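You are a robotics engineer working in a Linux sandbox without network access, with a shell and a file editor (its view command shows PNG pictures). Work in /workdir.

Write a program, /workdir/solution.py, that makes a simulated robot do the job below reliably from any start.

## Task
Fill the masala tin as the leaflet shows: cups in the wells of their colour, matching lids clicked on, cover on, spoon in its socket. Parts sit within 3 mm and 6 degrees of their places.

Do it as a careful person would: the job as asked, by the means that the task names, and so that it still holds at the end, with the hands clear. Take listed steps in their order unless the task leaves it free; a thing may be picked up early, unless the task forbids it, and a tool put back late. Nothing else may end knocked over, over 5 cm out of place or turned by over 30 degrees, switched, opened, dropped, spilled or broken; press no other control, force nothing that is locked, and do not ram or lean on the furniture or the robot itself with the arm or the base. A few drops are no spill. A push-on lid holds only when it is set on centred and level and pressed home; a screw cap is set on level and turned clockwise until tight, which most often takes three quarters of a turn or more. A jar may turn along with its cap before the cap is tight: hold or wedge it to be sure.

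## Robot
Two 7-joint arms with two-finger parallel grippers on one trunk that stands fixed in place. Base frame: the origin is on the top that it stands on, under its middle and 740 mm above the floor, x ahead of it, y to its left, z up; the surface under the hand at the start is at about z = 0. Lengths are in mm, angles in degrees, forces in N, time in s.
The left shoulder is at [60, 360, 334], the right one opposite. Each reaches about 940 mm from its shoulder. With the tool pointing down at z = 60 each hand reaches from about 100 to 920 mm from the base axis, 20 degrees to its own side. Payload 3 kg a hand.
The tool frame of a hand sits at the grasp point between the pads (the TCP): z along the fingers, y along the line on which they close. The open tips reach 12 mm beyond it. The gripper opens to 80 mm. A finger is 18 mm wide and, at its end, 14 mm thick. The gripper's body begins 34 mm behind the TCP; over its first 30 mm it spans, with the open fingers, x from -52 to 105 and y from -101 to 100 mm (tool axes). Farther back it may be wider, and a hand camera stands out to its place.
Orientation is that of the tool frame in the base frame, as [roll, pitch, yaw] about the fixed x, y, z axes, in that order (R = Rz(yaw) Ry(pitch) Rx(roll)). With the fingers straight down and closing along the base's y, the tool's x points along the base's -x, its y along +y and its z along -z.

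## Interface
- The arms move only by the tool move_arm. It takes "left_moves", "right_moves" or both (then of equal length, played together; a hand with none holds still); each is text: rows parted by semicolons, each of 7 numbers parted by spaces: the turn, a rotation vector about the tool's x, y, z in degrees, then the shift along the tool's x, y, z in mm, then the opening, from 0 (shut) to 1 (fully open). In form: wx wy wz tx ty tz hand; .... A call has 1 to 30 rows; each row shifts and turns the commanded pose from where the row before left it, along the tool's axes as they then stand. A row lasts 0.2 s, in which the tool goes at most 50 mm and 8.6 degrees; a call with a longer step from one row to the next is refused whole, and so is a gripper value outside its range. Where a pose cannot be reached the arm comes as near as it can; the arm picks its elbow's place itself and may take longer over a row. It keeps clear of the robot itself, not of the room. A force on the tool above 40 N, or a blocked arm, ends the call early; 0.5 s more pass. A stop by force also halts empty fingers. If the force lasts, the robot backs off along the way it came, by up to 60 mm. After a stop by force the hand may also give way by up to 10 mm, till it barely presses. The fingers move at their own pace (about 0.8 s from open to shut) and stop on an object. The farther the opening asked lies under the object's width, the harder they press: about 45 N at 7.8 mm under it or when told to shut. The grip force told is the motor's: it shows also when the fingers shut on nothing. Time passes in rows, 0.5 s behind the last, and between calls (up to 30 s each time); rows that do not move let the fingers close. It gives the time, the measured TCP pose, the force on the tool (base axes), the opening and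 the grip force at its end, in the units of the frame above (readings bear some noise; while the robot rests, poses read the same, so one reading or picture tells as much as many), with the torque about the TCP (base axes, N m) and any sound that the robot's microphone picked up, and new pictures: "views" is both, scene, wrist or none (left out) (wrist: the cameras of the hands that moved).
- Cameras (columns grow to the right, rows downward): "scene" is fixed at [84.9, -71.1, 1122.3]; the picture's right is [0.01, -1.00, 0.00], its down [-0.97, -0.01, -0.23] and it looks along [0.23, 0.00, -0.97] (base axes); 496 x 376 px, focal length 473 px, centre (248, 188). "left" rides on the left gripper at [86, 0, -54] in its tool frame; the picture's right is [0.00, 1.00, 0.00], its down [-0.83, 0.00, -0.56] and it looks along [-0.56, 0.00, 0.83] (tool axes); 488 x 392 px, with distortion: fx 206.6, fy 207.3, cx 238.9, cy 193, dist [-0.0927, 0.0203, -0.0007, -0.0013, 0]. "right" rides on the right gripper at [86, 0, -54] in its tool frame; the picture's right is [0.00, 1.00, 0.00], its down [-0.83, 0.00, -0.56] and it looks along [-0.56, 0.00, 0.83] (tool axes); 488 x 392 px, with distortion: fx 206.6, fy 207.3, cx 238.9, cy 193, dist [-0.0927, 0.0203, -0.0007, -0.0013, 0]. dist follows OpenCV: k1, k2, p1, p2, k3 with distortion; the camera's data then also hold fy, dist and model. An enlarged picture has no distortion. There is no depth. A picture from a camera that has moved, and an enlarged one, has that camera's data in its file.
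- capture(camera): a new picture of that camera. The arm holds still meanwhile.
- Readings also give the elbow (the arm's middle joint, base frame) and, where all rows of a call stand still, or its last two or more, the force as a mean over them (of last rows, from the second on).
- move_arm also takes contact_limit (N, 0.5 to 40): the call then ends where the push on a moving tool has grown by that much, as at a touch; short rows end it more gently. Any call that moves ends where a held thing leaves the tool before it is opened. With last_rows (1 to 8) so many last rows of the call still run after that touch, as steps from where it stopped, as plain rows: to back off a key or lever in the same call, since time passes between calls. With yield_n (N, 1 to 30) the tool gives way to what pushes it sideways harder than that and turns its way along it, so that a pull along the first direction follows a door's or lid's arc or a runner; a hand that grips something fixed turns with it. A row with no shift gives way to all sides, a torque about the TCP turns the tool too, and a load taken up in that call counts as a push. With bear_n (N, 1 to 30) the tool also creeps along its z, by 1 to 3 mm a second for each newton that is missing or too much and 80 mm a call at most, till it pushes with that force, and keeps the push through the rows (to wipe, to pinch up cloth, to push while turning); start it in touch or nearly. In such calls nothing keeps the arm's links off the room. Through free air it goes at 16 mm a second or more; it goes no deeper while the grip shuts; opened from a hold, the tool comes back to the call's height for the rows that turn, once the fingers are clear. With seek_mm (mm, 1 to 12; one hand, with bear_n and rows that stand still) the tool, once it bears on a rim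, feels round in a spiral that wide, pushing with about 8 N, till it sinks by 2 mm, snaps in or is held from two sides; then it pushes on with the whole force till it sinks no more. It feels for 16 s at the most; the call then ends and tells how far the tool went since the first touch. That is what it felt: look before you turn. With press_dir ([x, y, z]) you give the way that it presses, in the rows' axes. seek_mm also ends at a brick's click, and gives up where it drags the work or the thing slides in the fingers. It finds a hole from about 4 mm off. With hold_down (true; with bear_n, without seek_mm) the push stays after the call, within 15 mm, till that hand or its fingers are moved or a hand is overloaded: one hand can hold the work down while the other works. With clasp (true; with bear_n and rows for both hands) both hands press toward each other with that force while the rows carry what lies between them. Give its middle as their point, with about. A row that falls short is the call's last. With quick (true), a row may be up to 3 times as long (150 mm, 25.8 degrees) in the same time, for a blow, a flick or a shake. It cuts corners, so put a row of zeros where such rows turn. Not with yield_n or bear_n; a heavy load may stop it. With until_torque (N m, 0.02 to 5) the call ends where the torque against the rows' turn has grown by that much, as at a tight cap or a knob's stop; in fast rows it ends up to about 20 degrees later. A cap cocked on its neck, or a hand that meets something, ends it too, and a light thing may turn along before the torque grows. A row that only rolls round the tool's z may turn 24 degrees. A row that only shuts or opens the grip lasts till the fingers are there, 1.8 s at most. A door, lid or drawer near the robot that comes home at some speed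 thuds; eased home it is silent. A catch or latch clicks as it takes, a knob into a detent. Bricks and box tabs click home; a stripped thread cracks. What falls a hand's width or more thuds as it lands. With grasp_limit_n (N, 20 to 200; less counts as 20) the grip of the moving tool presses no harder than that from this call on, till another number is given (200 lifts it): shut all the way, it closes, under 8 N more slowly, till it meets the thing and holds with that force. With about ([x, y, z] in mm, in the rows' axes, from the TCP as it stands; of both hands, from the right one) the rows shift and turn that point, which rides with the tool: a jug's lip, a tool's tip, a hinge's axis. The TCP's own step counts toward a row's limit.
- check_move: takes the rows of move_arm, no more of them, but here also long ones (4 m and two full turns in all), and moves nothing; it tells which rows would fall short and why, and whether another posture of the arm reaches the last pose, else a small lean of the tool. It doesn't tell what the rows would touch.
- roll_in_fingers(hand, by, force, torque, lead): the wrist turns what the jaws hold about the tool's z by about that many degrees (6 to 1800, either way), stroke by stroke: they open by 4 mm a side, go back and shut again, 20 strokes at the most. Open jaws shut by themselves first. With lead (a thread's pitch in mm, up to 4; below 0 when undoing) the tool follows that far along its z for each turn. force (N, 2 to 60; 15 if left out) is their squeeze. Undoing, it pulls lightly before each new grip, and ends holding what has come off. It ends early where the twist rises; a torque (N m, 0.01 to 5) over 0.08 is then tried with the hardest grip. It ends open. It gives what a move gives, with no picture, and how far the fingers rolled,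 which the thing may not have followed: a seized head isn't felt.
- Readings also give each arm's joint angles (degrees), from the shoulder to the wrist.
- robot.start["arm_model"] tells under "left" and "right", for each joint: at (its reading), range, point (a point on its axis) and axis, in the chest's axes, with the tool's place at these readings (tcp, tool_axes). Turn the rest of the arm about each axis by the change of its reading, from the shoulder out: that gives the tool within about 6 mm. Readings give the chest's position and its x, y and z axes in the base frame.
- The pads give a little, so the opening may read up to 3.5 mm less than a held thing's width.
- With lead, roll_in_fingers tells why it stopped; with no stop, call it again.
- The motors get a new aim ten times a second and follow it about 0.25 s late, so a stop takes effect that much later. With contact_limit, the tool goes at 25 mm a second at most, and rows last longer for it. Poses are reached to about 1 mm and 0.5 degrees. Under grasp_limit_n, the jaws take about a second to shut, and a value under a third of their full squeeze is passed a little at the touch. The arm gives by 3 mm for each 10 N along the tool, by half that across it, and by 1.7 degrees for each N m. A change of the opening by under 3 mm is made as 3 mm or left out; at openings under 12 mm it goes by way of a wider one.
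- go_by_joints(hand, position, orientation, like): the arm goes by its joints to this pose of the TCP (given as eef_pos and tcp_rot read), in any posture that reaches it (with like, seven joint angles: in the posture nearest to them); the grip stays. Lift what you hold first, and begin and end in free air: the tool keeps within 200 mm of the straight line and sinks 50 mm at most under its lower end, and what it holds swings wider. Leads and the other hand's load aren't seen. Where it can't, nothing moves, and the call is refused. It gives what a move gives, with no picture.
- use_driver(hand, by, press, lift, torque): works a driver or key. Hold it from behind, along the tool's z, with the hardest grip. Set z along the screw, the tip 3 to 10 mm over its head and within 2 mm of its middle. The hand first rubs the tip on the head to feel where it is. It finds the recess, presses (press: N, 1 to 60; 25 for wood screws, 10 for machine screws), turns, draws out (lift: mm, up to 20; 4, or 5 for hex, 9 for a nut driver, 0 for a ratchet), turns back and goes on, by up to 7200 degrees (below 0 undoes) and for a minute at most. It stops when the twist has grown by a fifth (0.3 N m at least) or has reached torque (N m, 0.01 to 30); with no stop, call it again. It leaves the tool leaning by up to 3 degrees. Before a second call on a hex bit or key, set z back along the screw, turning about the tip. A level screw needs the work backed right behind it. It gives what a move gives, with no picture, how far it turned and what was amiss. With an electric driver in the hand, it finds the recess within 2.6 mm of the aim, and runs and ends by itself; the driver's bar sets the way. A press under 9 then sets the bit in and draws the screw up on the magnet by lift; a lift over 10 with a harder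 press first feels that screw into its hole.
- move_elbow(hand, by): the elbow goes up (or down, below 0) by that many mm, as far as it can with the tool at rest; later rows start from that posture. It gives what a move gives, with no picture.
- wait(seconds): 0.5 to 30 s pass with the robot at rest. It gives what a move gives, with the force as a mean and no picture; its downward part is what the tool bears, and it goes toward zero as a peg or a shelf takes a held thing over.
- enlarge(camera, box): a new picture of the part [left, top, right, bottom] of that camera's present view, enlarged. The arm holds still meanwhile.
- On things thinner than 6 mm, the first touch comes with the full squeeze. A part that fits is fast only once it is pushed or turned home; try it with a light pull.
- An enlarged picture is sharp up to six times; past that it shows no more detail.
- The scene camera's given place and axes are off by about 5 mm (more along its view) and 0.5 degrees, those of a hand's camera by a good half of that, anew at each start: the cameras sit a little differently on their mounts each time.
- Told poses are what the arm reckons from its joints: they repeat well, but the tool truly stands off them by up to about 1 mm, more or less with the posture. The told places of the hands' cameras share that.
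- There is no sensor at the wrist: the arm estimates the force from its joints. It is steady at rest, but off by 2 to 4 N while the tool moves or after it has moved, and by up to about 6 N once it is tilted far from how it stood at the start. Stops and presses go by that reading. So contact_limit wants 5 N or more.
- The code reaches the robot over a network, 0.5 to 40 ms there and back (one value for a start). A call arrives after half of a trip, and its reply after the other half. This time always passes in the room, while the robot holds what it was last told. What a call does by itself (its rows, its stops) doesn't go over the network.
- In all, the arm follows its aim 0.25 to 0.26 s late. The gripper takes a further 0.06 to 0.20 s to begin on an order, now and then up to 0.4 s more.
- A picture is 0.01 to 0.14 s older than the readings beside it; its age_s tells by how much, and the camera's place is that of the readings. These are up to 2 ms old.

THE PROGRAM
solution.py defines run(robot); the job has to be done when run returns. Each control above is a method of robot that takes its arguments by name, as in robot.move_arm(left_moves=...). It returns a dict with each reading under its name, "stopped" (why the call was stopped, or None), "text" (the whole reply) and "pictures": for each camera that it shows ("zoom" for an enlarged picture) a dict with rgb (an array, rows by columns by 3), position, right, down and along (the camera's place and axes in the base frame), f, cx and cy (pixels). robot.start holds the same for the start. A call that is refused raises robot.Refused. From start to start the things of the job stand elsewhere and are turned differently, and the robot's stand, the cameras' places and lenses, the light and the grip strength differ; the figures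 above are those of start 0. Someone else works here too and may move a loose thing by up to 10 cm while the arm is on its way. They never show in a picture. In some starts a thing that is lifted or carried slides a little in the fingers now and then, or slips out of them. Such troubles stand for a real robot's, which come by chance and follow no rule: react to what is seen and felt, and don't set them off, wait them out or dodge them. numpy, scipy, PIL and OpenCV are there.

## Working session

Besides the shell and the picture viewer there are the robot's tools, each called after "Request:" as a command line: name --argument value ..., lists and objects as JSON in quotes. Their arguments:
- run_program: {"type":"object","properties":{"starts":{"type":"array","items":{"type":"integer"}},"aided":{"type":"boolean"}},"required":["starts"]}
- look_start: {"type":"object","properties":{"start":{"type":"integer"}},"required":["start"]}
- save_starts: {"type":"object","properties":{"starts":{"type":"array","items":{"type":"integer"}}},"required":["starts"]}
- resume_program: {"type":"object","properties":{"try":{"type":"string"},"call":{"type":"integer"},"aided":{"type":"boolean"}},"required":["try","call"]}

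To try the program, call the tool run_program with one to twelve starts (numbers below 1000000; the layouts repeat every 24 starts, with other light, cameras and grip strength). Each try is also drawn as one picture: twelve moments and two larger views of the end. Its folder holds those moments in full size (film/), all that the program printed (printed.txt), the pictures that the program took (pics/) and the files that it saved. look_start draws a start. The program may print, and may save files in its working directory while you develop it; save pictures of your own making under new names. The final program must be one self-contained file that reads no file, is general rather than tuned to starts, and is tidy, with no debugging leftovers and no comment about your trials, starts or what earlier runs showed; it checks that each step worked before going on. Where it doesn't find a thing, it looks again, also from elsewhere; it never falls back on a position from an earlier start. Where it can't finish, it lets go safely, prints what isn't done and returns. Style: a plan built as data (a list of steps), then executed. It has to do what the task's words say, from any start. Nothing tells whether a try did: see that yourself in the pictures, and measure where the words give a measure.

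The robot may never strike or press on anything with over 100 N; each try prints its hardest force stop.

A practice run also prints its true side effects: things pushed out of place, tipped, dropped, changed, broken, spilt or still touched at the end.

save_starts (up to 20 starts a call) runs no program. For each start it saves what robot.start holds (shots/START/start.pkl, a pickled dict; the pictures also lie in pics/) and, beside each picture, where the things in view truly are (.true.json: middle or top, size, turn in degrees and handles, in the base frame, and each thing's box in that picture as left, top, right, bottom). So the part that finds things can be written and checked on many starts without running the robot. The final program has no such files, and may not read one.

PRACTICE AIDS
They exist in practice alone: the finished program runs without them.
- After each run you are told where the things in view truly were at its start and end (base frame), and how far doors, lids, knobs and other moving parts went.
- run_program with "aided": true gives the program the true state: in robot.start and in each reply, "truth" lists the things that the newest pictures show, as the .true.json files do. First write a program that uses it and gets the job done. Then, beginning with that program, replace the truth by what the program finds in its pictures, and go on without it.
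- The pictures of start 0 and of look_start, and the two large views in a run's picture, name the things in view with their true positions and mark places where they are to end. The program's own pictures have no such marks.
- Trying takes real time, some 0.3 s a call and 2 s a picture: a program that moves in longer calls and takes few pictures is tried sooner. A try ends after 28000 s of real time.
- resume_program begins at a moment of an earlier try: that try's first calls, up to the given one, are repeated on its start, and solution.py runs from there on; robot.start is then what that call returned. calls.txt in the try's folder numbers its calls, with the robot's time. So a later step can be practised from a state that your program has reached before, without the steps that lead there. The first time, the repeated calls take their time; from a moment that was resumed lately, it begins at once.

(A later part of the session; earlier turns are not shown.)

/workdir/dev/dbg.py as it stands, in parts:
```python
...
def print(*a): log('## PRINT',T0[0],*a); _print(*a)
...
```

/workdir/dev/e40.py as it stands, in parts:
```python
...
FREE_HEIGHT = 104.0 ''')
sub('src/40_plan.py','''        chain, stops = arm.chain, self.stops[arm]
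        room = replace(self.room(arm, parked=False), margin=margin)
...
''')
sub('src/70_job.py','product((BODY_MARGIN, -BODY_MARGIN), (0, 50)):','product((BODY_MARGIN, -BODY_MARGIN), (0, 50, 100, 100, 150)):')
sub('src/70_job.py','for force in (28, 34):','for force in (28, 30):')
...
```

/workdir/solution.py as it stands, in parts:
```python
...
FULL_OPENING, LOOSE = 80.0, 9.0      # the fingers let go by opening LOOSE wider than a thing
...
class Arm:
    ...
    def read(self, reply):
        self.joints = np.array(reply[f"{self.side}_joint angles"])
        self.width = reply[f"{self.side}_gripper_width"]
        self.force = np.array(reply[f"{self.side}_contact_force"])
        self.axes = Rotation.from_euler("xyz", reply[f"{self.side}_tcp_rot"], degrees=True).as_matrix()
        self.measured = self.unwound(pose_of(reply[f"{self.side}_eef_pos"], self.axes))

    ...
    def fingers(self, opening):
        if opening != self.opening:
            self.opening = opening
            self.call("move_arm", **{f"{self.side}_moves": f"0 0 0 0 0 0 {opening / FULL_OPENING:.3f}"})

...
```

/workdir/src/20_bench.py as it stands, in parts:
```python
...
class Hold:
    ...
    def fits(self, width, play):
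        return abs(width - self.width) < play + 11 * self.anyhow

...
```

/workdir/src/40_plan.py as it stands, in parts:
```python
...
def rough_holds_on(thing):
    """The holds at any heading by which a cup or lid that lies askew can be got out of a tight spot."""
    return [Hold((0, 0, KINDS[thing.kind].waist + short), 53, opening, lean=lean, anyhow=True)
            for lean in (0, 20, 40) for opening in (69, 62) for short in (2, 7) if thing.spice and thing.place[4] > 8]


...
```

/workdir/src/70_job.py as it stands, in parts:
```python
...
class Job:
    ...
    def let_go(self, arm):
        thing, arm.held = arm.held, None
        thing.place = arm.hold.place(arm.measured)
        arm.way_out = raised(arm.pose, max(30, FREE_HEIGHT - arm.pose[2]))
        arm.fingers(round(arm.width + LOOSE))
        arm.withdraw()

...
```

```bash
cd /workdir; sed -n '458,464p;490,495p;520,526p;608,614p' runs/066_start14/log.txt | cut -c1-150; sed -n '218,232p' runs/066_start14/log.txt | cut -c1-130
```

```text
      l move 740.30 [233.5,260.4,49.0,1768.8,39.9] F [-1.5,-1.0,0.3] w 69.40 {'contact_limit': 8.0} ['head pan, tilt: [20.2, 64.5]']
      pic 100
    confirm cumin cup True 0.73 0.27 by [1.5,-0.8,0.0,0.0] err [ -8.4 -18.9  28.6] tilt 90
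      l move 742.00 [218.5,269.9,25.9,1768.7,39.9] F [-0.1,-1.7,-0.6] w 69.40 {'contact_limit': 8.0} ['head pan, tilt: [20.2, 64.5]']
      l move 743.20 [218.6,269.8,26.0,1768.7,40.1] F [0.2,-1.7,-0.9] w 32.00  ['head pan, tilt: [20.2, 64.5]']
      l move 744.10 [218.6,269.8,25.9,1768.7,40.1] F [0.1,-1.6,-1.0] w 69.00  ['head pan, tilt: [20.2, 64.5]']
## PRINT 744.10 cumin cup into its well: the cumin cup wasn't between the fingers
      pic 107
    confirm cumin cup True 0.74 0.26 by [0.8,-0.2,0.0,0.0] err [-10.2 -18.1  26. ] tilt 90
      r move 810.00 [226.5,270.5,24.1,1048.6,40.3] F [0.6,0.8,-1.9] w 68.60 {'contact_limit': 8.0} ['head pan, tilt: [20.2, 64.5]']
      r move 811.10 [226.5,270.5,24.2,1048.6,40.3] F [0.6,0.8,-1.7] w 32.00  ['head pan, tilt: [20.2, 64.5]']
      r move 812.20 [226.5,270.5,24.2,1048.6,40.3] F [0.6,0.8,-1.6] w 69.00  ['head pan, tilt: [20.2, 64.5]']
## PRINT 812.20 cumin cup into its well: the cumin cup wasn't between the fingers
      r move 867.40 [227.8,274.0,55.0,1228.1,-0.2] F [-1.1,0.7,0.1] w 69.00 {'contact_limit': 8.0} ['head pan, tilt: [20.2, 64.5]']
      pic 114
    confirm cumin cup True 0.82 0.21 by [2.9,-1.2,0.0,0.0] err [ -8.9 -20.1  26.7] tilt 90
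      r move 869.20 [230.2,273.0,24.9,1228.1,-0.2] F [-2.4,0.8,-0.2] w 69.00 {'contact_limit': 8.0} ['head pan, tilt: [20.2, 64.5]']
      r move 870.60 [230.1,273.0,25.0,1228.1,-0.2] F [-2.3,0.7,-0.3] w 32.00  ['head pan, tilt: [20.2, 64.5]']
      r move 871.70 [230.1,273.0,25.0,1228.1,-0.2] F [-2.3,0.8,-0.2] w 69.00  ['head pan, tilt: [20.2, 64.5]']
## PRINT 871.70 cumin cup into its well: the cumin cup wasn't between the fingers
      r move 1053.60 [237.0,286.1,55.1,1946.7,0.1] F [-2.1,-0.1,1.9] w 69.00 {'contact_limit': 8.0} ['head pan, tilt: [20.2, 64.5]']
      pic 135
    confirm cumin cup True 0.74 0.19 by [4.8,-2.8,0.0,0.0] err [ -6.6 -21.3  27.1] tilt 90
      r move 1055.50 [241.5,282.6,26.1,1946.7,-0.2] F [-1.9,0.9,0.5] w 69.00 {'contact_limit': 8.0} ['head pan, tilt: [20.2, 64.5]']
      r move 1056.60 [241.6,282.6,26.1,1946.7,-0.2] F [-2.0,0.7,0.6] w 32.00  ['head pan, tilt: [20.2, 64.5]']
      r move 1058.10 [241.6,282.6,26.1,1946.7,-0.2] F [-2.0,0.8,0.6] w 69.00  ['head pan, tilt: [20.2, 64.5]']
## PRINT 1058.10 cumin cup into its well: the cumin cup wasn't between the fingers
    confirm fennel cup True 0.74 0.24 by [0.7,0.1,0.0,0.0] err [ 19.2 -11.1  30.8] tilt 90
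      l move 378.90 [213.0,474.6,104.2,1453.6,40.1] F [-0.7,-1.1,-2.3] w 69.40  ['head pan, tilt: [20.2, 64.5]']
      l move 383.30 [184.7,468.1,48.7,1453.6,40.1] F [-0.5,-0.9,-0.8] w 69.40 {'contact_limit': 8.0} ['head pan, tilt: [20.2, 64.5
      pic 49
    confirm fennel cup True 0.78 0.22 by [-0.3,0.0,0.0,0.0] err [ 18.9 -11.1  30.8] tilt 90
      l move 385.10 [165.2,463.1,25.7,1453.6,40.1] F [-0.7,-1.9,-0.1] w 69.40 {'contact_limit': 8.0} ['head pan, tilt: [20.2, 64.5
      l move 386.50 [165.3,463.0,25.7,1453.5,40.1] F [-0.9,-1.6,0.3] w 62.00  ['head pan, tilt: [20.2, 64.5]']
      l move 387.80 [165.8,462.7,89.0,1453.3,40.0] F [-0.4,-1.9,-1.4] w 62.00  ['head pan, tilt: [20.2, 64.5]']
      l move 390.80 [589.7,642.8,87.4,1439.9,40.2] F [-1.2,-1.3,-2.5] w 62.00  ['head pan, tilt: [20.2, 64.5]']
      l move 393.50 [590.0,642.7,33.5,1439.9,40.1] F [-0.7,-1.9,-1.8] w 62.00 {'contact_limit': 8.0} ['head pan, tilt: [20.2, 64.5
      l move 395.90 [589.9,643.0,25.8,1440.0,40.1] F [-1.2,-0.8,0.1] w 62.00 {'contact_limit': 6} ['head pan, tilt: [20.2, 64.5]',
      l move 397.40 [590.0,642.7,25.7,1440.0,40.1] F [-0.4,-1.1,-1.1] w 71.00  ['head pan, tilt: [20.2, 64.5]']
      l move 398.80 [589.4,642.4,104.1,1440.0,40.1] F [-1.5,-1.2,-1.9] w 71.00  ['head pan, tilt: [20.2, 64.5]']
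      l move 399.80 [590.3,642.7,104.0,1440.0,40.1] F [-1.4,-1.2,-2.0] w 80.00  ['head pan, tilt: [20.2, 64.5]']
      l go_b 402.90 [561.5,654.9,556.9,1444.9,-23.1] F [-0.5,0.4,1.2] w 80.00  ['head pan, tilt: [20.2, 64.5]']
```

```bash
cd /workdir; python3 - <<'E'
def sub(p,a,b):
    s=open(p).read(); assert s.count(a)==1,(p,a); open(p,'w').write(s.replace(a,b))
sub('src/20_bench.py','play + 11 * self.anyhow','play + 16 * self.anyhow')
sub('src/40_plan.py','waist + short), 53, opening','waist + short), 48, opening')
sub('src/70_job.py','arm.fingers(round(arm.width + LOOSE))','arm.fingers(max(round(arm.width + LOOSE), arm.hold.opening * arm.hold.anyhow))')
E
dev/mk.sh; python3 dev/unused.py; cp solution.py dev/solution_067.py; grep -c 'practice\|debug\|pickle\|open(' solution.py; diff dev/solution_063.py solution.py | grep -c '^[<>]'; awk 'length>132' solution.py | wc -l
```

```text
unused ['run']
attrs stored only []
long [(786, 134), (1148, 134), (1617, 133), (1866, 133)]
0
100
4
```

Request:
run_program --starts '[240,241,242,243,244,245]'

```text
start 240: the program ran to its end; ended at 804 s after 564 calls; force stops 0; side effects: none; picture: runs/067_start240/film.png
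truly, at the start (base frame, mm): masala tin base middle [347.0, -115.0, 18.0], turned -89.0 degrees; masala cup middle [124.0, -11.0, 21.0], turned -156.0 degrees; turmeric cup middle [408.0, 79.0, 21.0], turned -172.0 degrees; chilli cup middle [540.0, 103.0, 21.0], turned 28.0 degrees; fennel cup middle [258.0, 175.0, 21.0], turned 157.0 degrees; mustard cup middle [437.0, 284.0, 21.0], turned 46.0 degrees; cumin cup middle [298.0, 72.0, 21.0], turned 27.0 degrees; coriander cup middle [538.0, 218.0, 21.0], turned 107.0 degrees; masala tin cover middle [427.0, -440.0, 43.0], turned 14.0 degrees; spice spoon middle [512.0, -132.0, 6.0], turned -171.0 degrees; masala lid middle [174.0, -455.0, 12.0], turned -9.0 degrees; turmeric lid middle [193.0, 72.0, 12.0], turned 36.0 degrees; chilli lid middle [388.0, 195.0, 12.0], turned -50.0 degrees; fennel lid middle [102.0, -239.0, 12.0], turned -69.0 degrees; mustard lid middle [41.0, 118.0, 12.0], turned 159.0 degrees; cumin lid middle [125.0, -144.0, 12.0], turned -35.0 degrees
truly, at the end (base frame, mm): masala tin base middle [346.0, -116.0, 18.0], turned -89.0 degrees; masala cup middle [346.0, -101.0, 25.0], turned -155.0 degrees; turmeric cup middle [415.0, -98.0, 25.0], turned 117.0 degrees; chilli cup middle [381.0, -160.0, 25.0], turned 58.0 degrees; fennel cup middle [312.0, -161.0, 25.0], turned 146.0 degrees; mustard cup middle [277.0, -102.0, 25.0], turned 107.0 degrees; cumin cup middle [311.0, -42.0, 25.0], turned 73.0 degrees; coriander cup middle [379.0, -42.0, 25.0], turned 61.0 degrees; masala tin cover middle [347.0, -102.0, 59.0], turned 15.0 degrees; spice spoon middle [349.0, -232.0, 57.0], turned -89.0 degrees; masala lid middle [346.0, -101.0, 52.0], turned -23.0 degrees; turmeric lid middle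 [415.0, -98.0, 52.0], turned 41.0 degrees; chilli lid middle [381.0, -160.0, 52.0], turned -49.0 degrees; fennel lid middle [312.0, -161.0, 52.0], turned -53.0 degrees; mustard lid middle [277.0, -102.0, 52.0], turned 144.0 degrees; cumin lid middle [311.0, -42.0, 52.0], turned -34.0 degrees
fennel lid onto its cup: the fennel lid isn't where it was
The masala tin is filled and closed.

start 241: the program ran to its end; ended at 451 s after 319 calls; force stops 0; side effects: none; picture: runs/067_start241/film.png
truly, at the start (base frame, mm): masala tin base middle [304.0, 63.0, 18.0], turned -90.0 degrees; masala cup middle [48.0, 190.0, 21.0], turned 140.0 degrees; turmeric cup middle [241.0, 424.0, 21.0], turned 65.0 degrees; chilli cup middle [233.0, 539.0, 21.0], turned -100.0 degrees; fennel cup middle [262.0, 249.0, 21.0], turned -133.0 degrees; mustard cup middle [509.0, 172.0, 21.0], turned 92.0 degrees; cumin cup middle [500.0, 258.0, 21.0], turned -143.0 degrees; coriander cup middle [409.0, 357.0, 21.0], turned -103.0 degrees; masala tin cover middle [404.0, -199.0, 43.0], turned -92.0 degrees; spice spoon middle [491.0, 57.0, 6.0], turned -161.0 degrees; masala lid middle [99.0, -145.0, 12.0], turned -23.0 degrees; turmeric lid middle [313.0, 334.0, 12.0], turned -114.0 degrees; chilli lid middle [104.0, 37.0, 12.0], turned -43.0 degrees; fennel lid middle [21.0, -194.0, 12.0], turned -4.0 degrees; mustard lid middle [342.0, 530.0, 12.0], turned -58.0 degrees; cumin lid middle [237.0, -292.0, 12.0], turned 38.0 degrees
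truly, at the end (base frame, mm): masala tin base middle [304.0, 63.0, 18.0], turned -90.0 degrees; masala cup middle [304.0, 77.0, 25.0], turned 140.0 degrees; turmeric cup middle [373.0, 77.0, 25.0], turned 5.0 degrees; chilli cup middle [338.0, 18.0, 25.0], turned -115.0 degrees; fennel cup middle [270.0, 18.0, 25.0], turned 166.0 degrees; mustard cup middle [236.0, 77.0, 25.0], turned 136.0 degrees; cumin cup middle [269.0, 137.0, 25.0], turned -128.0 degrees; coriander cup middle [338.0, 136.0, 25.0], turned -162.0 degrees; masala tin cover middle [404.0, -199.0, 43.0], turned -92.0 degrees; spice spoon middle [471.0, -6.0, 6.0], turned 18.0 degrees; masala lid middle [99.0, -145.0, 12.0], turned -23.0 degrees; turmeric lid middle [313.0, 334.0, 12.0], turned -114.0 degrees; chilli lid middle [104.0, 37.0, 12.0], turned -43.0 degrees; fennel lid middle [8.0, -96.0, 12.0], turned -7.0 degrees; mustard lid middle [342.0, 530.0, 12.0], turned -58.0 degrees; cumin lid middle [237.0, -292.0, 12.0], turned 38.0 degrees
fennel lid onto its cup: the fennel lid isn't where it was
fennel lid onto its cup: the left arm was held up: out of reach
fennel lid onto its cup: no clear way for the left arm
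fennel lid onto its cup: no clear way for the left arm
fennel lid onto its cup: no clear way for the left arm
fennel lid onto its cup: no clear way for the left arm
fennel lid onto its cup: no clear way for the left arm
fennel lid onto its cup: no clear way for the left arm
fennel lid onto its cup: no clear way for the left arm
fennel lid onto its cup: no clear way for the left arm
fennel lid onto its cup: no clear way for the left arm
fennel lid onto its cup: no clear way for the left arm
fennel lid onto its cup: no clear way for the left arm
fennel lid onto its cup: no clear way for the left arm
Not done: fennel lid onto its cup; chilli lid onto its cup; turmeric lid onto its cup; masala lid onto its cup; coriander lid onto its cup; cumin lid onto its cup; mustard lid onto its cup; cover onto the tin; spoon into its socket; spoon facing as shown; hands clear

start 242: the program ran to its end; ended at 917 s after 621 calls; force stops 0; side effects: none; picture: runs/067_start242/film.png
truly, at the start (base frame, mm): masala tin base middle [306.0, -226.0, 18.0], turned -83.0 degrees; masala cup middle [405.0, 168.0, 21.0], turned -110.0 degrees; turmeric cup middle [365.0, 5.0, 21.0], turned 81.0 degrees; chilli cup middle [364.0, 253.0, 21.0], turned -16.0 degrees; fennel cup middle [510.0, -64.0, 21.0], turned -177.0 degrees; mustard cup middle [125.0, 12.0, 21.0], turned 179.0 degrees; cumin cup middle [454.0, 27.0, 21.0], turned -38.0 degrees; coriander cup middle [540.0, 87.0, 21.0], turned -60.0 degrees; masala tin cover middle [427.0, -556.0, 43.0], turned 177.0 degrees; spice spoon middle [512.0, -195.0, 6.0], turned -153.0 degrees; masala lid middle [493.0, -330.0, 12.0], turned 115.0 degrees; turmeric lid middle [189.0, 168.0, 12.0], turned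 -117.0 degrees; chilli lid middle [225.0, -29.0, 12.0], turned 51.0 degrees; mustard lid middle [224.0, 282.0, 12.0], turned -139.0 degrees; cumin lid middle [232.0, -555.0, 12.0], turned 8.0 degrees; coriander lid middle [211.0, 78.0, 12.0], turned -124.0 degrees
truly, at the end (base frame, mm): masala tin base middle [305.0, -224.0, 18.0], turned -84.0 degrees; masala cup middle [303.0, -210.0, 25.0], turned -105.0 degrees; turmeric cup middle [371.0, -202.0, 25.0], turned 11.0 degrees; chilli cup middle [344.0, -266.0, 25.0], turned -11.0 degrees; fennel cup middle [275.0, -272.0, 25.0], turned 174.0 degrees; mustard cup middle [234.0, -215.0, 25.0], turned 152.0 degrees; cumin cup middle [264.0, -153.0, 25.0], turned 13.0 degrees; coriander cup middle [332.0, -148.0, 25.0], turned -86.0 degrees; masala tin cover middle [303.0, -210.0, 59.0], turned -98.0 degrees; spice spoon middle [317.0, -342.0, 57.0], turned -83.0 degrees; masala lid middle [303.0, -210.0, 52.0], turned 120.0 degrees; turmeric lid middle [371.0, -202.0, 52.0], turned -112.0 degrees; chilli lid middle [344.0, -266.0, 52.0], turned 57.0 degrees; fennel lid middle [275.0, -272.0, 52.0], turned -32.0 degrees; mustard lid middle [234.0, -215.0, 52.0], turned -120.0 degrees; cumin lid middle [264.0, -153.0, 52.0], turned -2.0 degrees
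masala cup into its well: the masala cup slipped
fennel lid onto its cup: the fennel lid slipped
The masala tin is filled and closed.

start 243: the program ran to its end; ended at 928 s after 622 calls; force stops 0; side effects: none; picture: runs/067_start243/film.png
truly, at the start (base frame, mm): masala tin base middle [350.0, 95.0, 18.0], turned -90.0 degrees; masala cup middle [623.0, 402.0, 21.0], turned -160.0 degrees; turmeric cup middle [436.0, 506.0, 21.0], turned -39.0 degrees; chilli cup middle [293.0, 424.0, 21.0], turned -97.0 degrees; fennel cup middle [298.0, 350.0, 21.0], turned -95.0 degrees; mustard cup middle [198.0, 453.0, 21.0], turned 89.0 degrees; cumin cup middle [509.0, 301.0, 21.0], turned 45.0 degrees; coriander cup middle [539.0, 406.0, 21.0], turned -65.0 degrees; masala tin cover middle [475.0, -179.0, 43.0], turned 5.0 degrees; spice spoon middle [510.0, 118.0, 6.0], turned -156.0 degrees; masala lid middle [119.0, 106.0, 12.0], turned 167.0 degrees; turmeric lid middle [398.0, 334.0, 12.0], turned -29.0 degrees; chilli lid middle [169.0, 255.0, 12.0], turned -132.0 degrees; fennel lid middle [197.0, -236.0, 12.0], turned 151.0 degrees; mustard lid middle [351.0, 496.0, 12.0], turned 83.0 degrees; cumin lid middle [221.0, -134.0, 12.0], turned 65.0 degrees
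truly, at the end (base frame, mm): masala tin base middle [350.0, 95.0, 18.0], turned -90.0 degrees; masala cup middle [350.0, 109.0, 25.0], turned -164.0 degrees; turmeric cup middle [418.0, 109.0, 25.0], turned 6.0 degrees; chilli cup middle [385.0, 50.0, 25.0], turned -172.0 degrees; fennel cup middle [315.0, 51.0, 25.0], turned -124.0 degrees; mustard cup middle [281.0, 110.0, 25.0], turned 134.0 degrees; cumin cup middle [316.0, 171.0, 25.0], turned 44.0 degrees; coriander cup middle [384.0, 169.0, 25.0], turned -120.0 degrees; masala tin cover middle [350.0, 110.0, 59.0], turned 5.0 degrees; spice spoon middle [350.0, -21.0, 57.0], turned -90.0 degrees; masala lid middle [350.0, 109.0, 52.0], turned 166.0 degrees; turmeric lid middle [418.0, 109.0, 52.0], turned -29.0 degrees; chilli lid middle [385.0, 50.0, 52.0], turned -103.0 degrees; fennel lid middle [315.0, 51.0, 52.0], turned 152.0 degrees; mustard lid middle [281.0, 110.0, 52.0], turned 68.0 degrees; cumin lid middle [316.0, 171.0, 52.0], turned 66.0 degrees
masala cup into its well: the masala cup slipped
fennel cup into its well: not where it was: fennel cup
The masala tin is filled and closed.

start 244: the program ran to its end; ended at 828 s after 560 calls; force stops 0; side effects: none; picture: runs/067_start244/film.png
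truly, at the start (base frame, mm): masala tin base middle [350.0, -205.0, 18.0], turned -90.0 degrees; masala cup middle [437.0, 122.0, 21.0], turned 1.0 degrees; turmeric cup middle [498.0, 42.0, 21.0], turned 102.0 degrees; chilli cup middle [605.0, 216.0, 21.0], turned -16.0 degrees; fennel cup middle [127.0, -2.0, 21.0], turned 116.0 degrees; mustard cup middle [259.0, 7.0, 21.0], turned -3.0 degrees; cumin cup middle [400.0, 25.0, 21.0], turned 146.0 degrees; coriander cup middle [225.0, 149.0, 21.0], turned 11.0 degrees; masala tin cover middle [443.0, -527.0, 43.0], turned 89.0 degrees; spice spoon middle [517.0, -196.0, 6.0], turned -166.0 degrees; turmeric lid middle [485.0, 227.0, 12.0], turned 40.0 degrees; chilli lid middle [328.0, 263.0, 12.0], turned 86.0 degrees; mustard lid middle [525.0, -63.0, 12.0], turned -160.0 degrees; cumin lid middle [127.0, -228.0, 12.0], turned -38.0 degrees; coriander lid middle [154.0, -87.0, 12.0], turned 49.0 degrees; leaflet middle [679.0, -158.0, 133.0], turned -91.0 degrees
truly, at the end (base frame, mm): masala tin base middle [350.0, -205.0, 18.0], turned -90.0 degrees; masala cup middle [351.0, -189.0, 25.0], turned 9.0 degrees; turmeric cup middle [418.0, -190.0, 25.0], turned 15.0 degrees; chilli cup middle [384.0, -250.0, 25.0], turned -1.0 degrees; fennel cup middle [316.0, -250.0, 25.0], turned 131.0 degrees; mustard cup middle [282.0, -191.0, 25.0], turned -77.0 degrees; cumin cup middle [315.0, -129.0, 25.0], turned -169.0 degrees; coriander cup middle [384.0, -130.0, 25.0], turned -19.0 degrees; masala tin cover middle [351.0, -190.0, 59.0], turned 89.0 degrees; spice spoon middle [350.0, -321.0, 57.0], turned -90.0 degrees; masala lid middle [351.0, -189.0, 52.0], turned -60.0 degrees; turmeric lid middle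 [418.0, -190.0, 52.0], turned 39.0 degrees; chilli lid middle [384.0, -250.0, 52.0], turned 85.0 degrees; fennel lid middle [316.0, -250.0, 52.0], turned -65.0 degrees; mustard lid middle [282.0, -191.0, 52.0], turned -159.0 degrees; cumin lid middle [315.0, -129.0, 52.0], turned -38.0 degrees
coriander cup into its well: the coriander cup isn't where it was
cumin lid onto its cup: the hand met something over the cumin lid
The masala tin is filled and closed.

start 245: the program ran to its end; ended at 877 s after 621 calls; force stops 0; side effects: none; picture: runs/067_start245/film.png
truly, at the start (base frame, mm): masala tin base middle [344.0, 97.0, 18.0], turned -90.0 degrees; masala cup middle [554.0, 447.0, 21.0], turned -94.0 degrees; turmeric cup middle [118.0, 121.0, 21.0], turned 73.0 degrees; chilli cup middle [287.0, 281.0, 21.0], turned -175.0 degrees; fennel cup middle [458.0, 480.0, 21.0], turned 112.0 degrees; mustard cup middle [463.0, 560.0, 21.0], turned 17.0 degrees; cumin cup middle [509.0, 344.0, 21.0], turned 95.0 degrees; coriander cup middle [176.0, 425.0, 21.0], turned -49.0 degrees; masala tin cover middle [429.0, -240.0, 43.0], turned -161.0 degrees; spice spoon middle [506.0, 68.0, 6.0], turned -172.0 degrees; masala lid middle [115.0, -187.0, 12.0], turned 59.0 degrees; turmeric lid middle [315.0, 434.0, 12.0], turned 158.0 degrees; chilli lid middle [72.0, 206.0, 12.0], turned -140.0 degrees; fennel lid middle [195.0, -352.0, 12.0], turned -139.0 degrees; mustard lid middle [290.0, 541.0, 12.0], turned -163.0 degrees; cumin lid middle [92.0, 11.0, 12.0], turned -23.0 degrees
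truly, at the end (base frame, mm): masala tin base middle [344.0, 97.0, 18.0], turned -90.0 degrees; masala cup middle [344.0, 111.0, 25.0], turned -93.0 degrees; turmeric cup middle [414.0, 112.0, 25.0], turned 133.0 degrees; chilli cup middle [379.0, 53.0, 25.0], turned -175.0 degrees; fennel cup middle [309.0, 52.0, 25.0], turned 37.0 degrees; mustard cup middle [275.0, 112.0, 25.0], turned 106.0 degrees; cumin cup middle [309.0, 172.0, 25.0], turned 155.0 degrees; coriander cup middle [378.0, 171.0, 25.0], turned -109.0 degrees; masala tin cover middle [345.0, 113.0, 59.0], turned -161.0 degrees; spice spoon middle [343.0, -20.0, 57.0], turned -90.0 degrees; masala lid middle [344.0, 111.0, 52.0], turned 74.0 degrees; turmeric lid middle [414.0, 112.0, 52.0], turned 173.0 degrees; chilli lid middle [379.0, 53.0, 52.0], turned -95.0 degrees; fennel lid middle [309.0, 52.0, 52.0], turned -125.0 degrees; mustard lid middle [275.0, 112.0, 52.0], turned -148.0 degrees; cumin lid middle [309.0, 172.0, 52.0], turned -23.0 degrees
The masala tin is filled and closed.
```

```bash
cd /workdir; cmp solution.py dev/solution_067.py; ls runs/067_start241; tail -32 runs/067_start241/calls.txt | cut -c1-260; cat src/10_kin.py
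```

```text
calls.txt
film
film.png
pics
printed.txt
solution.py
267 385.8 s move_arm
268 387.1 s move_arm
269 387.1 s capture
270 392.6 s move_arm
271 394.1 s go_by_joints
272 395.7 s move_arm
273 397.7 s move_arm
274 397.7 s capture
275 397.8 s enlarge
276 398.0 s check_move
277 398.8 s move_arm
278 401.3 s move_arm
279 401.4 s capture
280 402.6 s move_arm
281 403.7 s move_arm
282 405.9 s go_by_joints
283 408.0 s go_by_joints
284 408.0 s capture
285 411.2 s go_by_joints
286 413.6 s go_by_joints
287 414.9 s go_by_joints
288 415.9 s go_by_joints
289 418.4 s move_arm
290 418.4 s capture
291 419.9 s move_arm
292 421.3 s move_arm
293 423.0 s move_arm
294 424.4 s move_arm
295 425.1 s move_arm
296 445.9 s go_by_joints
297 448.1 s go_by_joints
298 450.5 s go_by_joints
# ------------------------------------------------------ arm model and clearance

BODY_MARGIN, THING_MARGIN, JOINT_MARGIN = 22.0, 2.0, 3.0
LEAST_BERTH, WIDE_BERTH = 6.0, 30.0
FREE_HEIGHT = 104.0                  # a TCP this high passes over all that stands on the table
SHOULDER_ROOM = 208.0                # the robot keeps a wrist this far from the other arm's shoulder
AMPLE = 25.0                         # more slack than this is no better

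# Spheres (x, y, z, radius) that wrap the gripper's body and camera, in tool axes.
PALM = np.array([(0, y, -52, 19) for y in np.linspace(-85, 85, 9)]
                + [(0, y, -78, 25) for y in np.linspace(-77, 77, 5)]
                + [(0, y, -117, 24) for y in (-72, 78)]
                + [(-37, 0, -60, 22), (52, 0, -73, 11), (88, 0, -55, 21)], float)
# The post between the arms: its foot and bracket, then its leaning pole.
POST_FOOT = np.array([(*xy, z, 22) for xy in 34 * unit(np.arange(0, 360, 30)) for z in (5, 28)] + [(0, 0, 60, 32)]
                     + [(x, y, 99, 15) for x in range(-90, 51, 20) for y in (-13, 13)], float)
POST_POLE = np.array([(-8 - 0.2 * z, 0, z, 24) for z in range(60, 900, 35)], float)
# Styles of posture, as joint angles for a hand straight ahead: elbow up or swivelled, then elbow out or wrist turned in.
PLAIN_STYLES = [(-swivel, 10, swivel, 125, 0, 45, 0) for swivel in (0, -35, 35)]
ODD_STYLES = [np.array(style) * (side, 1, side, 1, side, 1, side) for side in (1, -1)
              for style in ((-60, 75, 65, 160, -80, 100, 60), (-50, 60, 50, 110, -80, 40, 0), (-20, 20, 0, 155, 135, -8, -135))]


def hand_spheres(opening):
    fingers = [(x, side * (opening / 2 + y), z, radius) for side in (-1, 1)
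               for x, y, z, radius in ((-3, 7, 5, 7), (3, 7, 5, 7), (0, 9, -7, 10), (0, 15, -24, 13))]
    return np.vstack([PALM, fingers])


def sphere_gap(these, those):
    """Least gap between two sets of spheres, for each case of the batch."""
    a, b = these[..., :3], those[..., :3]
    squared = (a * a).sum(-1)[..., :, None] + (b * b).sum(-1)[..., None, :] - 2 * a @ np.swapaxes(b, -1, -2)
    return (np.sqrt(np.maximum(squared, 0)) - these[..., :, None, 3] - those[..., None, :, 3]).min((-1, -2))


@dataclass
class Leaflet:
    """The standing leaflet, by the middle of its foot edge, that edge's bearing and half its width."""
    foot: np.ndarray
    along: float
    half: float

    def gap(self, spheres):
        offset = spheres[..., :2] - self.foot
        z = spheres[..., 2]
        before = (LEAFLET_LEAN * z - offset @ unit(self.along - 90)) / np.hypot(1, LEAFLET_LEAN)
        beside = np.abs(offset @ unit(self.along)) - self.half
        apart = np.stack([before, beside, z - LEAFLET_HEIGHT], -1)
        return length(np.maximum(apart, 0)) + np.minimum(apart.max(-1), 0) - spheres[..., 3]


@dataclass
class Room:
    """What a moving arm has to keep clear of."""
    robot: np.ndarray                # spheres of the other arm and the pole
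    shoulder: np.ndarray             # the other arm's shoulder
    columns: np.ndarray              # upright tubes on the table: x, y, bore, radius, top
    leaflet: Leaflet
    margin: float = BODY_MARGIN      # to keep from the robot itself
    berth: float = LEAST_BERTH       # to keep from the leaflet, whose place is known less well than the others'

    def gap(self, spheres):
        """Least gap from the spheres to the things in the room, for each case of the batch."""
        offset = spheres[..., :2] - self.leaflet.foot
        walls = np.minimum(WALL_BEHIND - offset[..., 0], WALL_BESIDE - np.abs(offset[..., 1])) - spheres[..., 3]
        gaps = [walls.min(-1), self.leaflet.gap(spheres).min(-1) - self.berth, sphere_gap(spheres, POST_FOOT)]
        if len(self.columns):
            x, y, bore, radius, top = self.columns.T
            away = np.hypot(spheres[..., 0, None] - x, spheres[..., 1, None] - y)
            beside = np.maximum(np.maximum(away - radius, bore - away), 0)
            above = np.maximum(spheres[..., 2, None] - top, 0)
            gaps.append((np.hypot(beside, above) - spheres[..., 3, None]).min((-1, -2)))
        return np.min(gaps, 0)


class Chain:
    """One arm's kinematics and shape, for batches of joint angles."""

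    def __init__(self, model, chest):
        self.at, self.limits = np.array(model["at"]), np.array(model["range"])
        self.points = np.array(model["point"]) + chest
        self.axes = np.array(model["axis"])
        self.axes /= length(self.axes)[:, None]
        self.cross = np.cross(np.eye(3), self.axes[:, None])
        self.tool = np.eye(4)
        self.tool[:3, :3] = Rotation.from_matrix(np.array(model["tool_axes"]).T).as_matrix()
        self.tool[:3, 3] = np.array(model["tcp"]) + chest
        self.base = self.points[0, :2]
        self.sense = np.sign(self.axes[0, 2])

        shoulder, _, upper, elbow, wrist, _, flange = self.points
        up = -self.tool[:3, 2]
        fore = self.axes[4] * np.sign(self.axes[4] @ (elbow - wrist))
        parts = {
            "base": [(-1, at_height(self.base, z), r) for z, r in ((30, 82), (85, 81), (140, 75), (200, 70), (260, 72))]
                    + [(-1, at_height(self.base + (x, y), 5), 52) for x in (-105, -50) for y in (-45, 45)]
                    + [(0, shoulder + s * self.axes[1], 68) for s in (-58, 0, 58)],
            "upper": [(2, shoulder + t * (upper - shoulder), 62) for t in (0.3, 0.55, 0.8)],
            "elbow": [(3, elbow + s * self.axes[3], 64) for s in (-50, 50)] + [(4, wrist + d * fore, 60) for d in (310, 240)],
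            "wrist": [(4, wrist + d * fore + s * self.axes[5], r) for d, s, r in ((160, 60, 42), (80, 75, 38), (0, 70, 50))]
                     + [(5, wrist, 55)] + [(5, flange + d * up, 46) for d in (160, 100, 40)],
        }
        flat = [(name, *sphere) for name, spheres in parts.items() for sphere in spheres]
        self.part = np.array([name for name, *_ in flat])
        self.link = np.array([link for _, link, _, _ in flat])
        self.centres = np.array([np.r_[centre, 1] for _, _, centre, _ in flat])
        self.radii = np.array([radius for *_, radius in flat], float)

    def links(self, joints):
        """Each link's displacement from the model's posture, then the fixed base's."""
        angle = np.radians(joints - self.at)[..., None, None]
        turn = np.eye(3) + np.sin(angle) * self.cross + (1 - np.cos(angle)) * (self.cross @ self.cross)
        moves = np.tile(np.eye(4), (len(joints), 8, 1, 1))
        moves[:, :7, :3, :3] = turn
        moves[:, :7, :3, 3] = self.points - (turn @ self.points[..., None])[..., 0]
        for i in range(1, 7):
            moves[:, i] = moves[:, i - 1] @ moves[:, i]
        return moves

    def forward(self, joints):
        return self.links(joints)[:, 6] @ self.tool

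    def solve(self, joints, poses, rounds):
        """Least joint motion toward the poses; also tells where they were reached."""
        wanted = tool_axes(poses)
        for i in range(rounds + 1):
            moves = self.links(joints)[:, :7]
            tool = moves[:, 6] @ self.tool
            shift = (poses[:, :3] - tool[:, :3, 3]) / 300
            turn = np.cross(tool[:, :3, :3], wanted, axis=1).sum(-1) / 2
            error = np.hstack([shift, turn])
            if i == rounds or np.abs(error).max() < 1e-3:
                break
            axes = (moves[..., :3, :3] @ self.axes[..., None])[..., 0]
            points = (moves[..., :3, :3] @ self.points[..., None])[..., 0] + moves[..., :3, 3]
            rates = np.concatenate([np.cross(axes, tool[:, None, :3, 3] - points) / 300, axes], -1)
            weights = np.linalg.solve(np.swapaxes(rates, 1, 2) @ rates + 1e-3 * np.eye(6), error[..., None])
            step = np.degrees(rates @ weights)[..., 0]
            step *= np.minimum(1, 25 / (np.abs(step).max(1, keepdims=True) + 1e-9))
            joints = np.clip(joints + step, *self.limits.T)
        facing = (tool[:, :3, :3] * wanted).sum((1, 2)) > 2
        return joints, facing & (length(error) < 0.012)

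    def postures(self, poses, styles):
        """Postures in these styles that reach the poses, and which pose each is for."""
        which = np.repeat(np.arange(len(poses)), len(styles))
        swing, middle = bearing(poses[which, :2] - self.base), self.limits[6].mean()
        seeds = np.tile(np.array(styles, float), (len(poses), 1))
        seeds[:, 0] += self.sense * swing
        seeds[:, 6] = wrap(seeds[:, 6] + self.sense * (swing - poses[which, 3]) - middle) + middle
        joints, reached = self.solve(np.clip(seeds, *self.limits.T), poses[which], 25)
        return joints[reached], which[reached]

    def spheres(self, joints, opening, load=None):
        """Spheres of the arm's links, and of the hand with what it holds."""
        moves = self.links(joints)
        arm = (moves[:, self.link] @ self.centres[..., None])[..., 0]
        arm[..., 3] = self.radii
        local = hand_spheres(opening)
        local = np.broadcast_to(local, (len(joints), *local.shape))
        if load is not None:
            local = np.concatenate([local, np.broadcast_to(load, (len(joints), *load.shape[-2:]))], 1)
        tool = moves[:, 6] @ self.tool
        centres = local[..., :3] @ np.swapaxes(tool[:, :3, :3], 1, 2) + tool[:, None, :3, 3]
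        return arm, np.concatenate([centres, local[..., 3:]], -1)

    def slack(self, joints, room, opening, load=None):
        """How much room these postures leave, in mm or the like; below zero they won't do."""
        arm, hand = self.spheres(joints, opening, load)
        own, bare = arm[:, np.isin(self.part, ("base", "upper"))], hand[:, :len(hand_spheres(opening))]
        outer = np.concatenate([arm[:, self.part == "wrist"], bare], 1)
        limbs = arm[:, self.part != "base"]
        palm = hand[:, :len(PALM)]
        body = np.minimum(sphere_gap(outer, own), sphere_gap(np.concatenate([limbs, bare], 1), room.robot))
        body = np.minimum(body, sphere_gap(palm, arm[:, self.part == "elbow"]))
        body = np.minimum(body, length(arm[:, self.link == 5][:, 0, :3] - room.shoulder) - SHOULDER_ROOM)
        things = np.minimum(room.gap(hand), room.gap(limbs) - 15)
        things = np.minimum(things, (palm[..., 2] - palm[..., 3]).min(1))
        things = np.minimum(things, (limbs[..., 2] - limbs[..., 3]).min(1) - 15)
        if load is not None:
            held = hand[:, bare.shape[1]:]
            things = np.minimum(things, np.minimum(sphere_gap(held, own), sphere_gap(held, room.robot)) + 8)
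        ends = np.minimum(joints - self.limits[:, 0], self.limits[:, 1] - joints).min(1)
        ends = np.minimum(ends, joints[:, 3] - 35)
        return np.min([body - room.margin, 2.5 * (things - THING_MARGIN), 2.5 * (ends - JOINT_MARGIN)], 0).clip(None, AMPLE)

    def sweep(self, joints, ways, room, opening, load=None):
        """Follow a batch of ways (rows of poses) from these postures: the last postures and the least slack."""
        joints = np.array(np.broadcast_to(joints, (len(ways), 7)))
        least = np.full(len(ways), AMPLE)
        if load is not None:
            load = np.broadcast_to(load, (len(ways), *load.shape[-2:]))
        for leg in range(1, ways.shape[1]):
            start, change = ways[:, leg - 1], ways[:, leg] - ways[:, leg - 1]
            steps = int(max(length(change[:, :3]).max() / 30, length(change[:, 3:]).max() / 12)) + 1
            for share in np.arange(1, steps + 1) / steps:
                live = np.flatnonzero(least > -AMPLE)
                if len(live):
                    joints[live], reached = self.solve(joints[live], (start + share * change)[live], 4)
                    slack = self.slack(joints[live], room, opening, None if load is None else load[live])
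                    least[live] = np.minimum(least[live], np.where(reached, slack, -np.inf))
        return joints, least

    def swing(self, starts, ends, room, opening):
        """Least slack of moves by the joints; the tool also has to stay above all that stands on the table."""
        starts, ends = np.broadcast_arrays(np.atleast_2d(starts), np.atleast_2d(ends))
        first, last = self.forward(starts)[:, 2, 3], self.forward(ends)[:, 2, 3]
        floor = np.maximum(np.minimum(first, FREE_HEIGHT) - 12, np.minimum(first, last).clip(None, 250) - 60)
        least = np.full(len(starts), AMPLE)
        for share in np.linspace(0, 1, int(np.abs(ends - starts).max() / 6) + 3)[1:]:
            live = np.flatnonzero(least > -AMPLE)
            if len(live):
                joints = (starts + share * (ends - starts))[live]
                aloft = 2.5 * (self.forward(joints)[:, 2, 3] - floor[live])
                least[live] = np.min([least[live], self.slack(joints, room, opening), aloft], 0)
        return least

    def is_direct(self, start, end):
        """Moved by the joints, the tool stays near the straight line and hardly sinks."""
        tool = self.forward(np.linspace(start, end, 25))[:, :3, 3]
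        offset, line = tool - tool[0], tool[-1] - tool[0]
        along = np.clip(offset @ line / (line @ line + 1e-9), 0, 1)
        return length(offset - np.outer(along, line)).max() < 170 and tool[:, 2].min() > tool[[0, -1], 2].min() - 35
```

View /workdir/runs/067_start241/film.png

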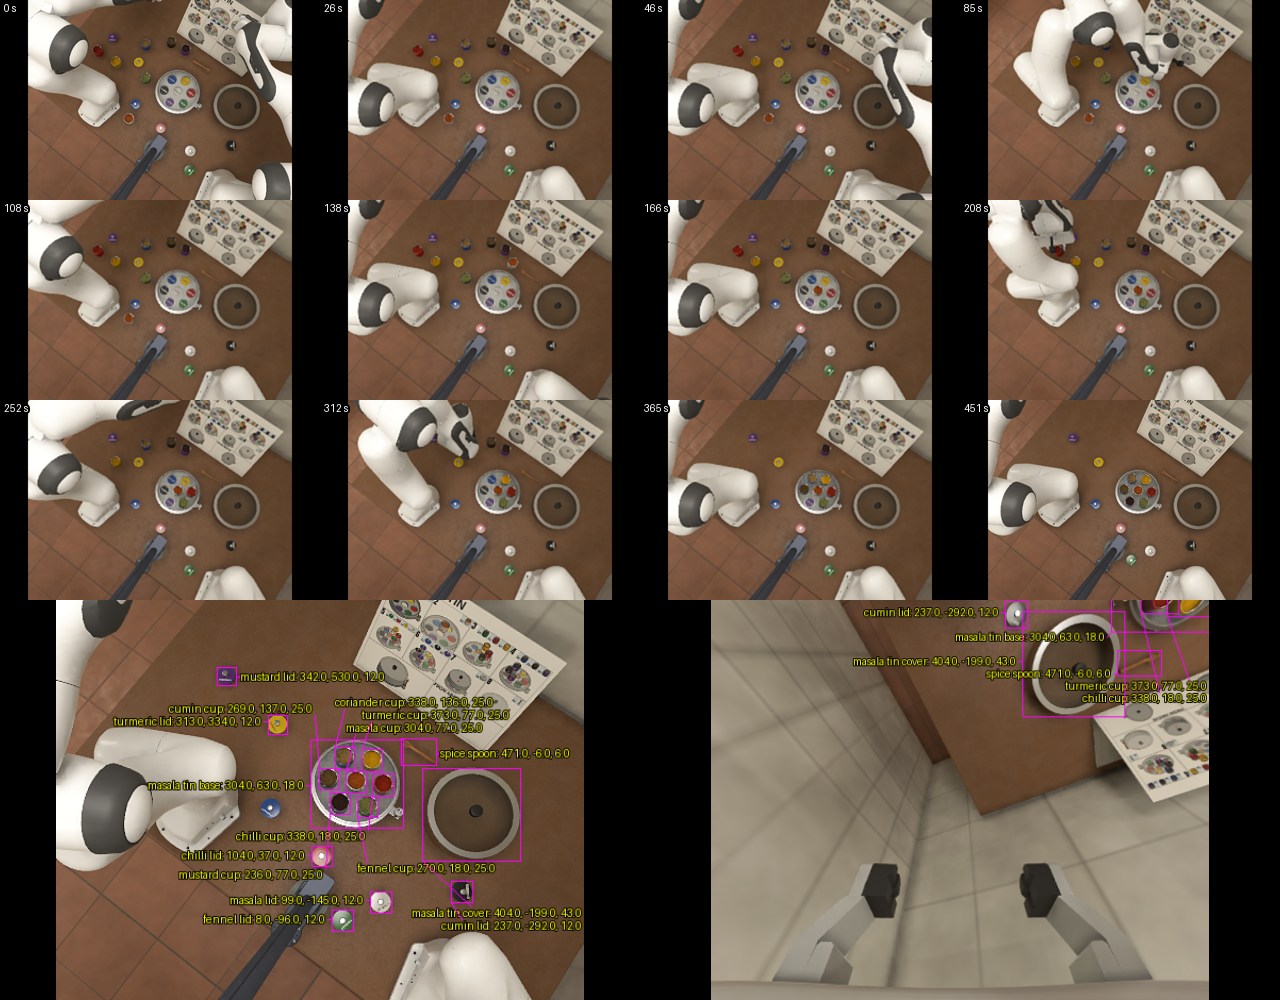

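```bash
cd /workdir; cat > solution.py <<'E'
import pickle
def run(robot):
    s=dict(robot.start); s.pop('pictures',None); pickle.dump(s,open('state.pkl','wb')); print(s['text'][:1500])
E
```

```text
(no output)
```

Request:
resume_program --try "067_start241" --call 295

```text
start 241: the program ran to its end; ended at 425 s after 0 calls; force stops 0; side effects: none; picture: runs/068_start241/film.png
truly, at the start (base frame, mm): masala tin base middle [304.0, 63.0, 18.0], turned -90.0 degrees; masala cup middle [48.0, 190.0, 21.0], turned 140.0 degrees; turmeric cup middle [241.0, 424.0, 21.0], turned 65.0 degrees; chilli cup middle [233.0, 539.0, 21.0], turned -100.0 degrees; fennel cup middle [262.0, 249.0, 21.0], turned -133.0 degrees; mustard cup middle [509.0, 172.0, 21.0], turned 92.0 degrees; cumin cup middle [500.0, 258.0, 21.0], turned -143.0 degrees; coriander cup middle [409.0, 357.0, 21.0], turned -103.0 degrees; masala tin cover middle [404.0, -199.0, 43.0], turned -92.0 degrees; spice spoon middle [491.0, 57.0, 6.0], turned -161.0 degrees; masala lid middle [99.0, -145.0, 12.0], turned -23.0 degrees; turmeric lid middle [313.0, 334.0, 12.0], turned -114.0 degrees; chilli lid middle [104.0, 37.0, 12.0], turned -43.0 degrees; fennel lid middle [21.0, -194.0, 12.0], turned -4.0 degrees; mustard lid middle [342.0, 530.0, 12.0], turned -58.0 degrees; cumin lid middle [237.0, -292.0, 12.0], turned 38.0 degrees
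truly, at the end (base frame, mm): masala tin base middle [304.0, 63.0, 18.0], turned -90.0 degrees; turmeric cup middle [373.0, 77.0, 25.0], turned 5.0 degrees; chilli cup middle [338.0, 18.0, 25.0], turned -115.0 degrees; mustard cup middle [236.0, 77.0, 25.0], turned 136.0 degrees; cumin cup middle [269.0, 137.0, 25.0], turned -128.0 degrees; coriander cup middle [338.0, 136.0, 25.0], turned -162.0 degrees; masala tin cover middle [404.0, -199.0, 43.0], turned -92.0 degrees; spice spoon middle [471.0, -6.0, 6.0], turned 18.0 degrees; turmeric lid middle [313.0, 334.0, 12.0], turned -114.0 degrees; mustard lid middle [342.0, 530.0, 12.0], turned -58.0 degrees; cumin lid middle [237.0, -292.0, 12.0], turned 38.0 degrees; coriander lid middle [125.0, 213.0, 12.0], turned -90.0 degrees
t: 424.9
left_eef_pos: [10.3, -183.6, 161.2]
left_tcp_rot: [179.7, -14.5, -44.4]
left_contact_force: [0.0, 2.2, -0.8]
left_moment: [-0.3, 0.14, -0.18]
left_gripper_width: 80.0
left_gripper_force: 0.1
left_joint angles: [20.0, 65.9, 86.0, 127.6, -87.4, 75.2, -76.2]
left_elbow: [305.0, 183.1, 458.1]
left hand out of reach, approached as far as the arm can: row 1 (row 1: the arm would meet the robot's body; short by 3.0 mm and 6.0 degrees)
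right_eef_pos: [340.3, -499.4, 600.1]
right_tcp_rot: [-179.9, 0.0, 154.9]
right_contact_force: [0.2, 2.0, 0.5]
right_moment: [-0.43, -0.1, 0.1]
right_gripper_width: 57.7
right_gripper_force: 0.0
right_joint angles: [-25.4, -37.7, -0.6, 113.8, -0.5, 103.9, -0.8]
right_elbow: [-55.9, -306.1, 635.1]
left joints allow a turn about the tool's z of: [0.0, -20.0]
chest position: [-0.1, -0.1, 334.0]
chest axes: [[1.0, 0.0, 0.0], [0.0, 1.0, 0.0], [0.0, 0.0, 1.0]]
```

```bash
cd /workdir; cp dev/solution_067.py solution.py; ls -d runs/068*; ls runs/068*
```

```text
runs/068_start241
calls.txt
film
film.png
printed.txt
solution.py
state.pkl
```

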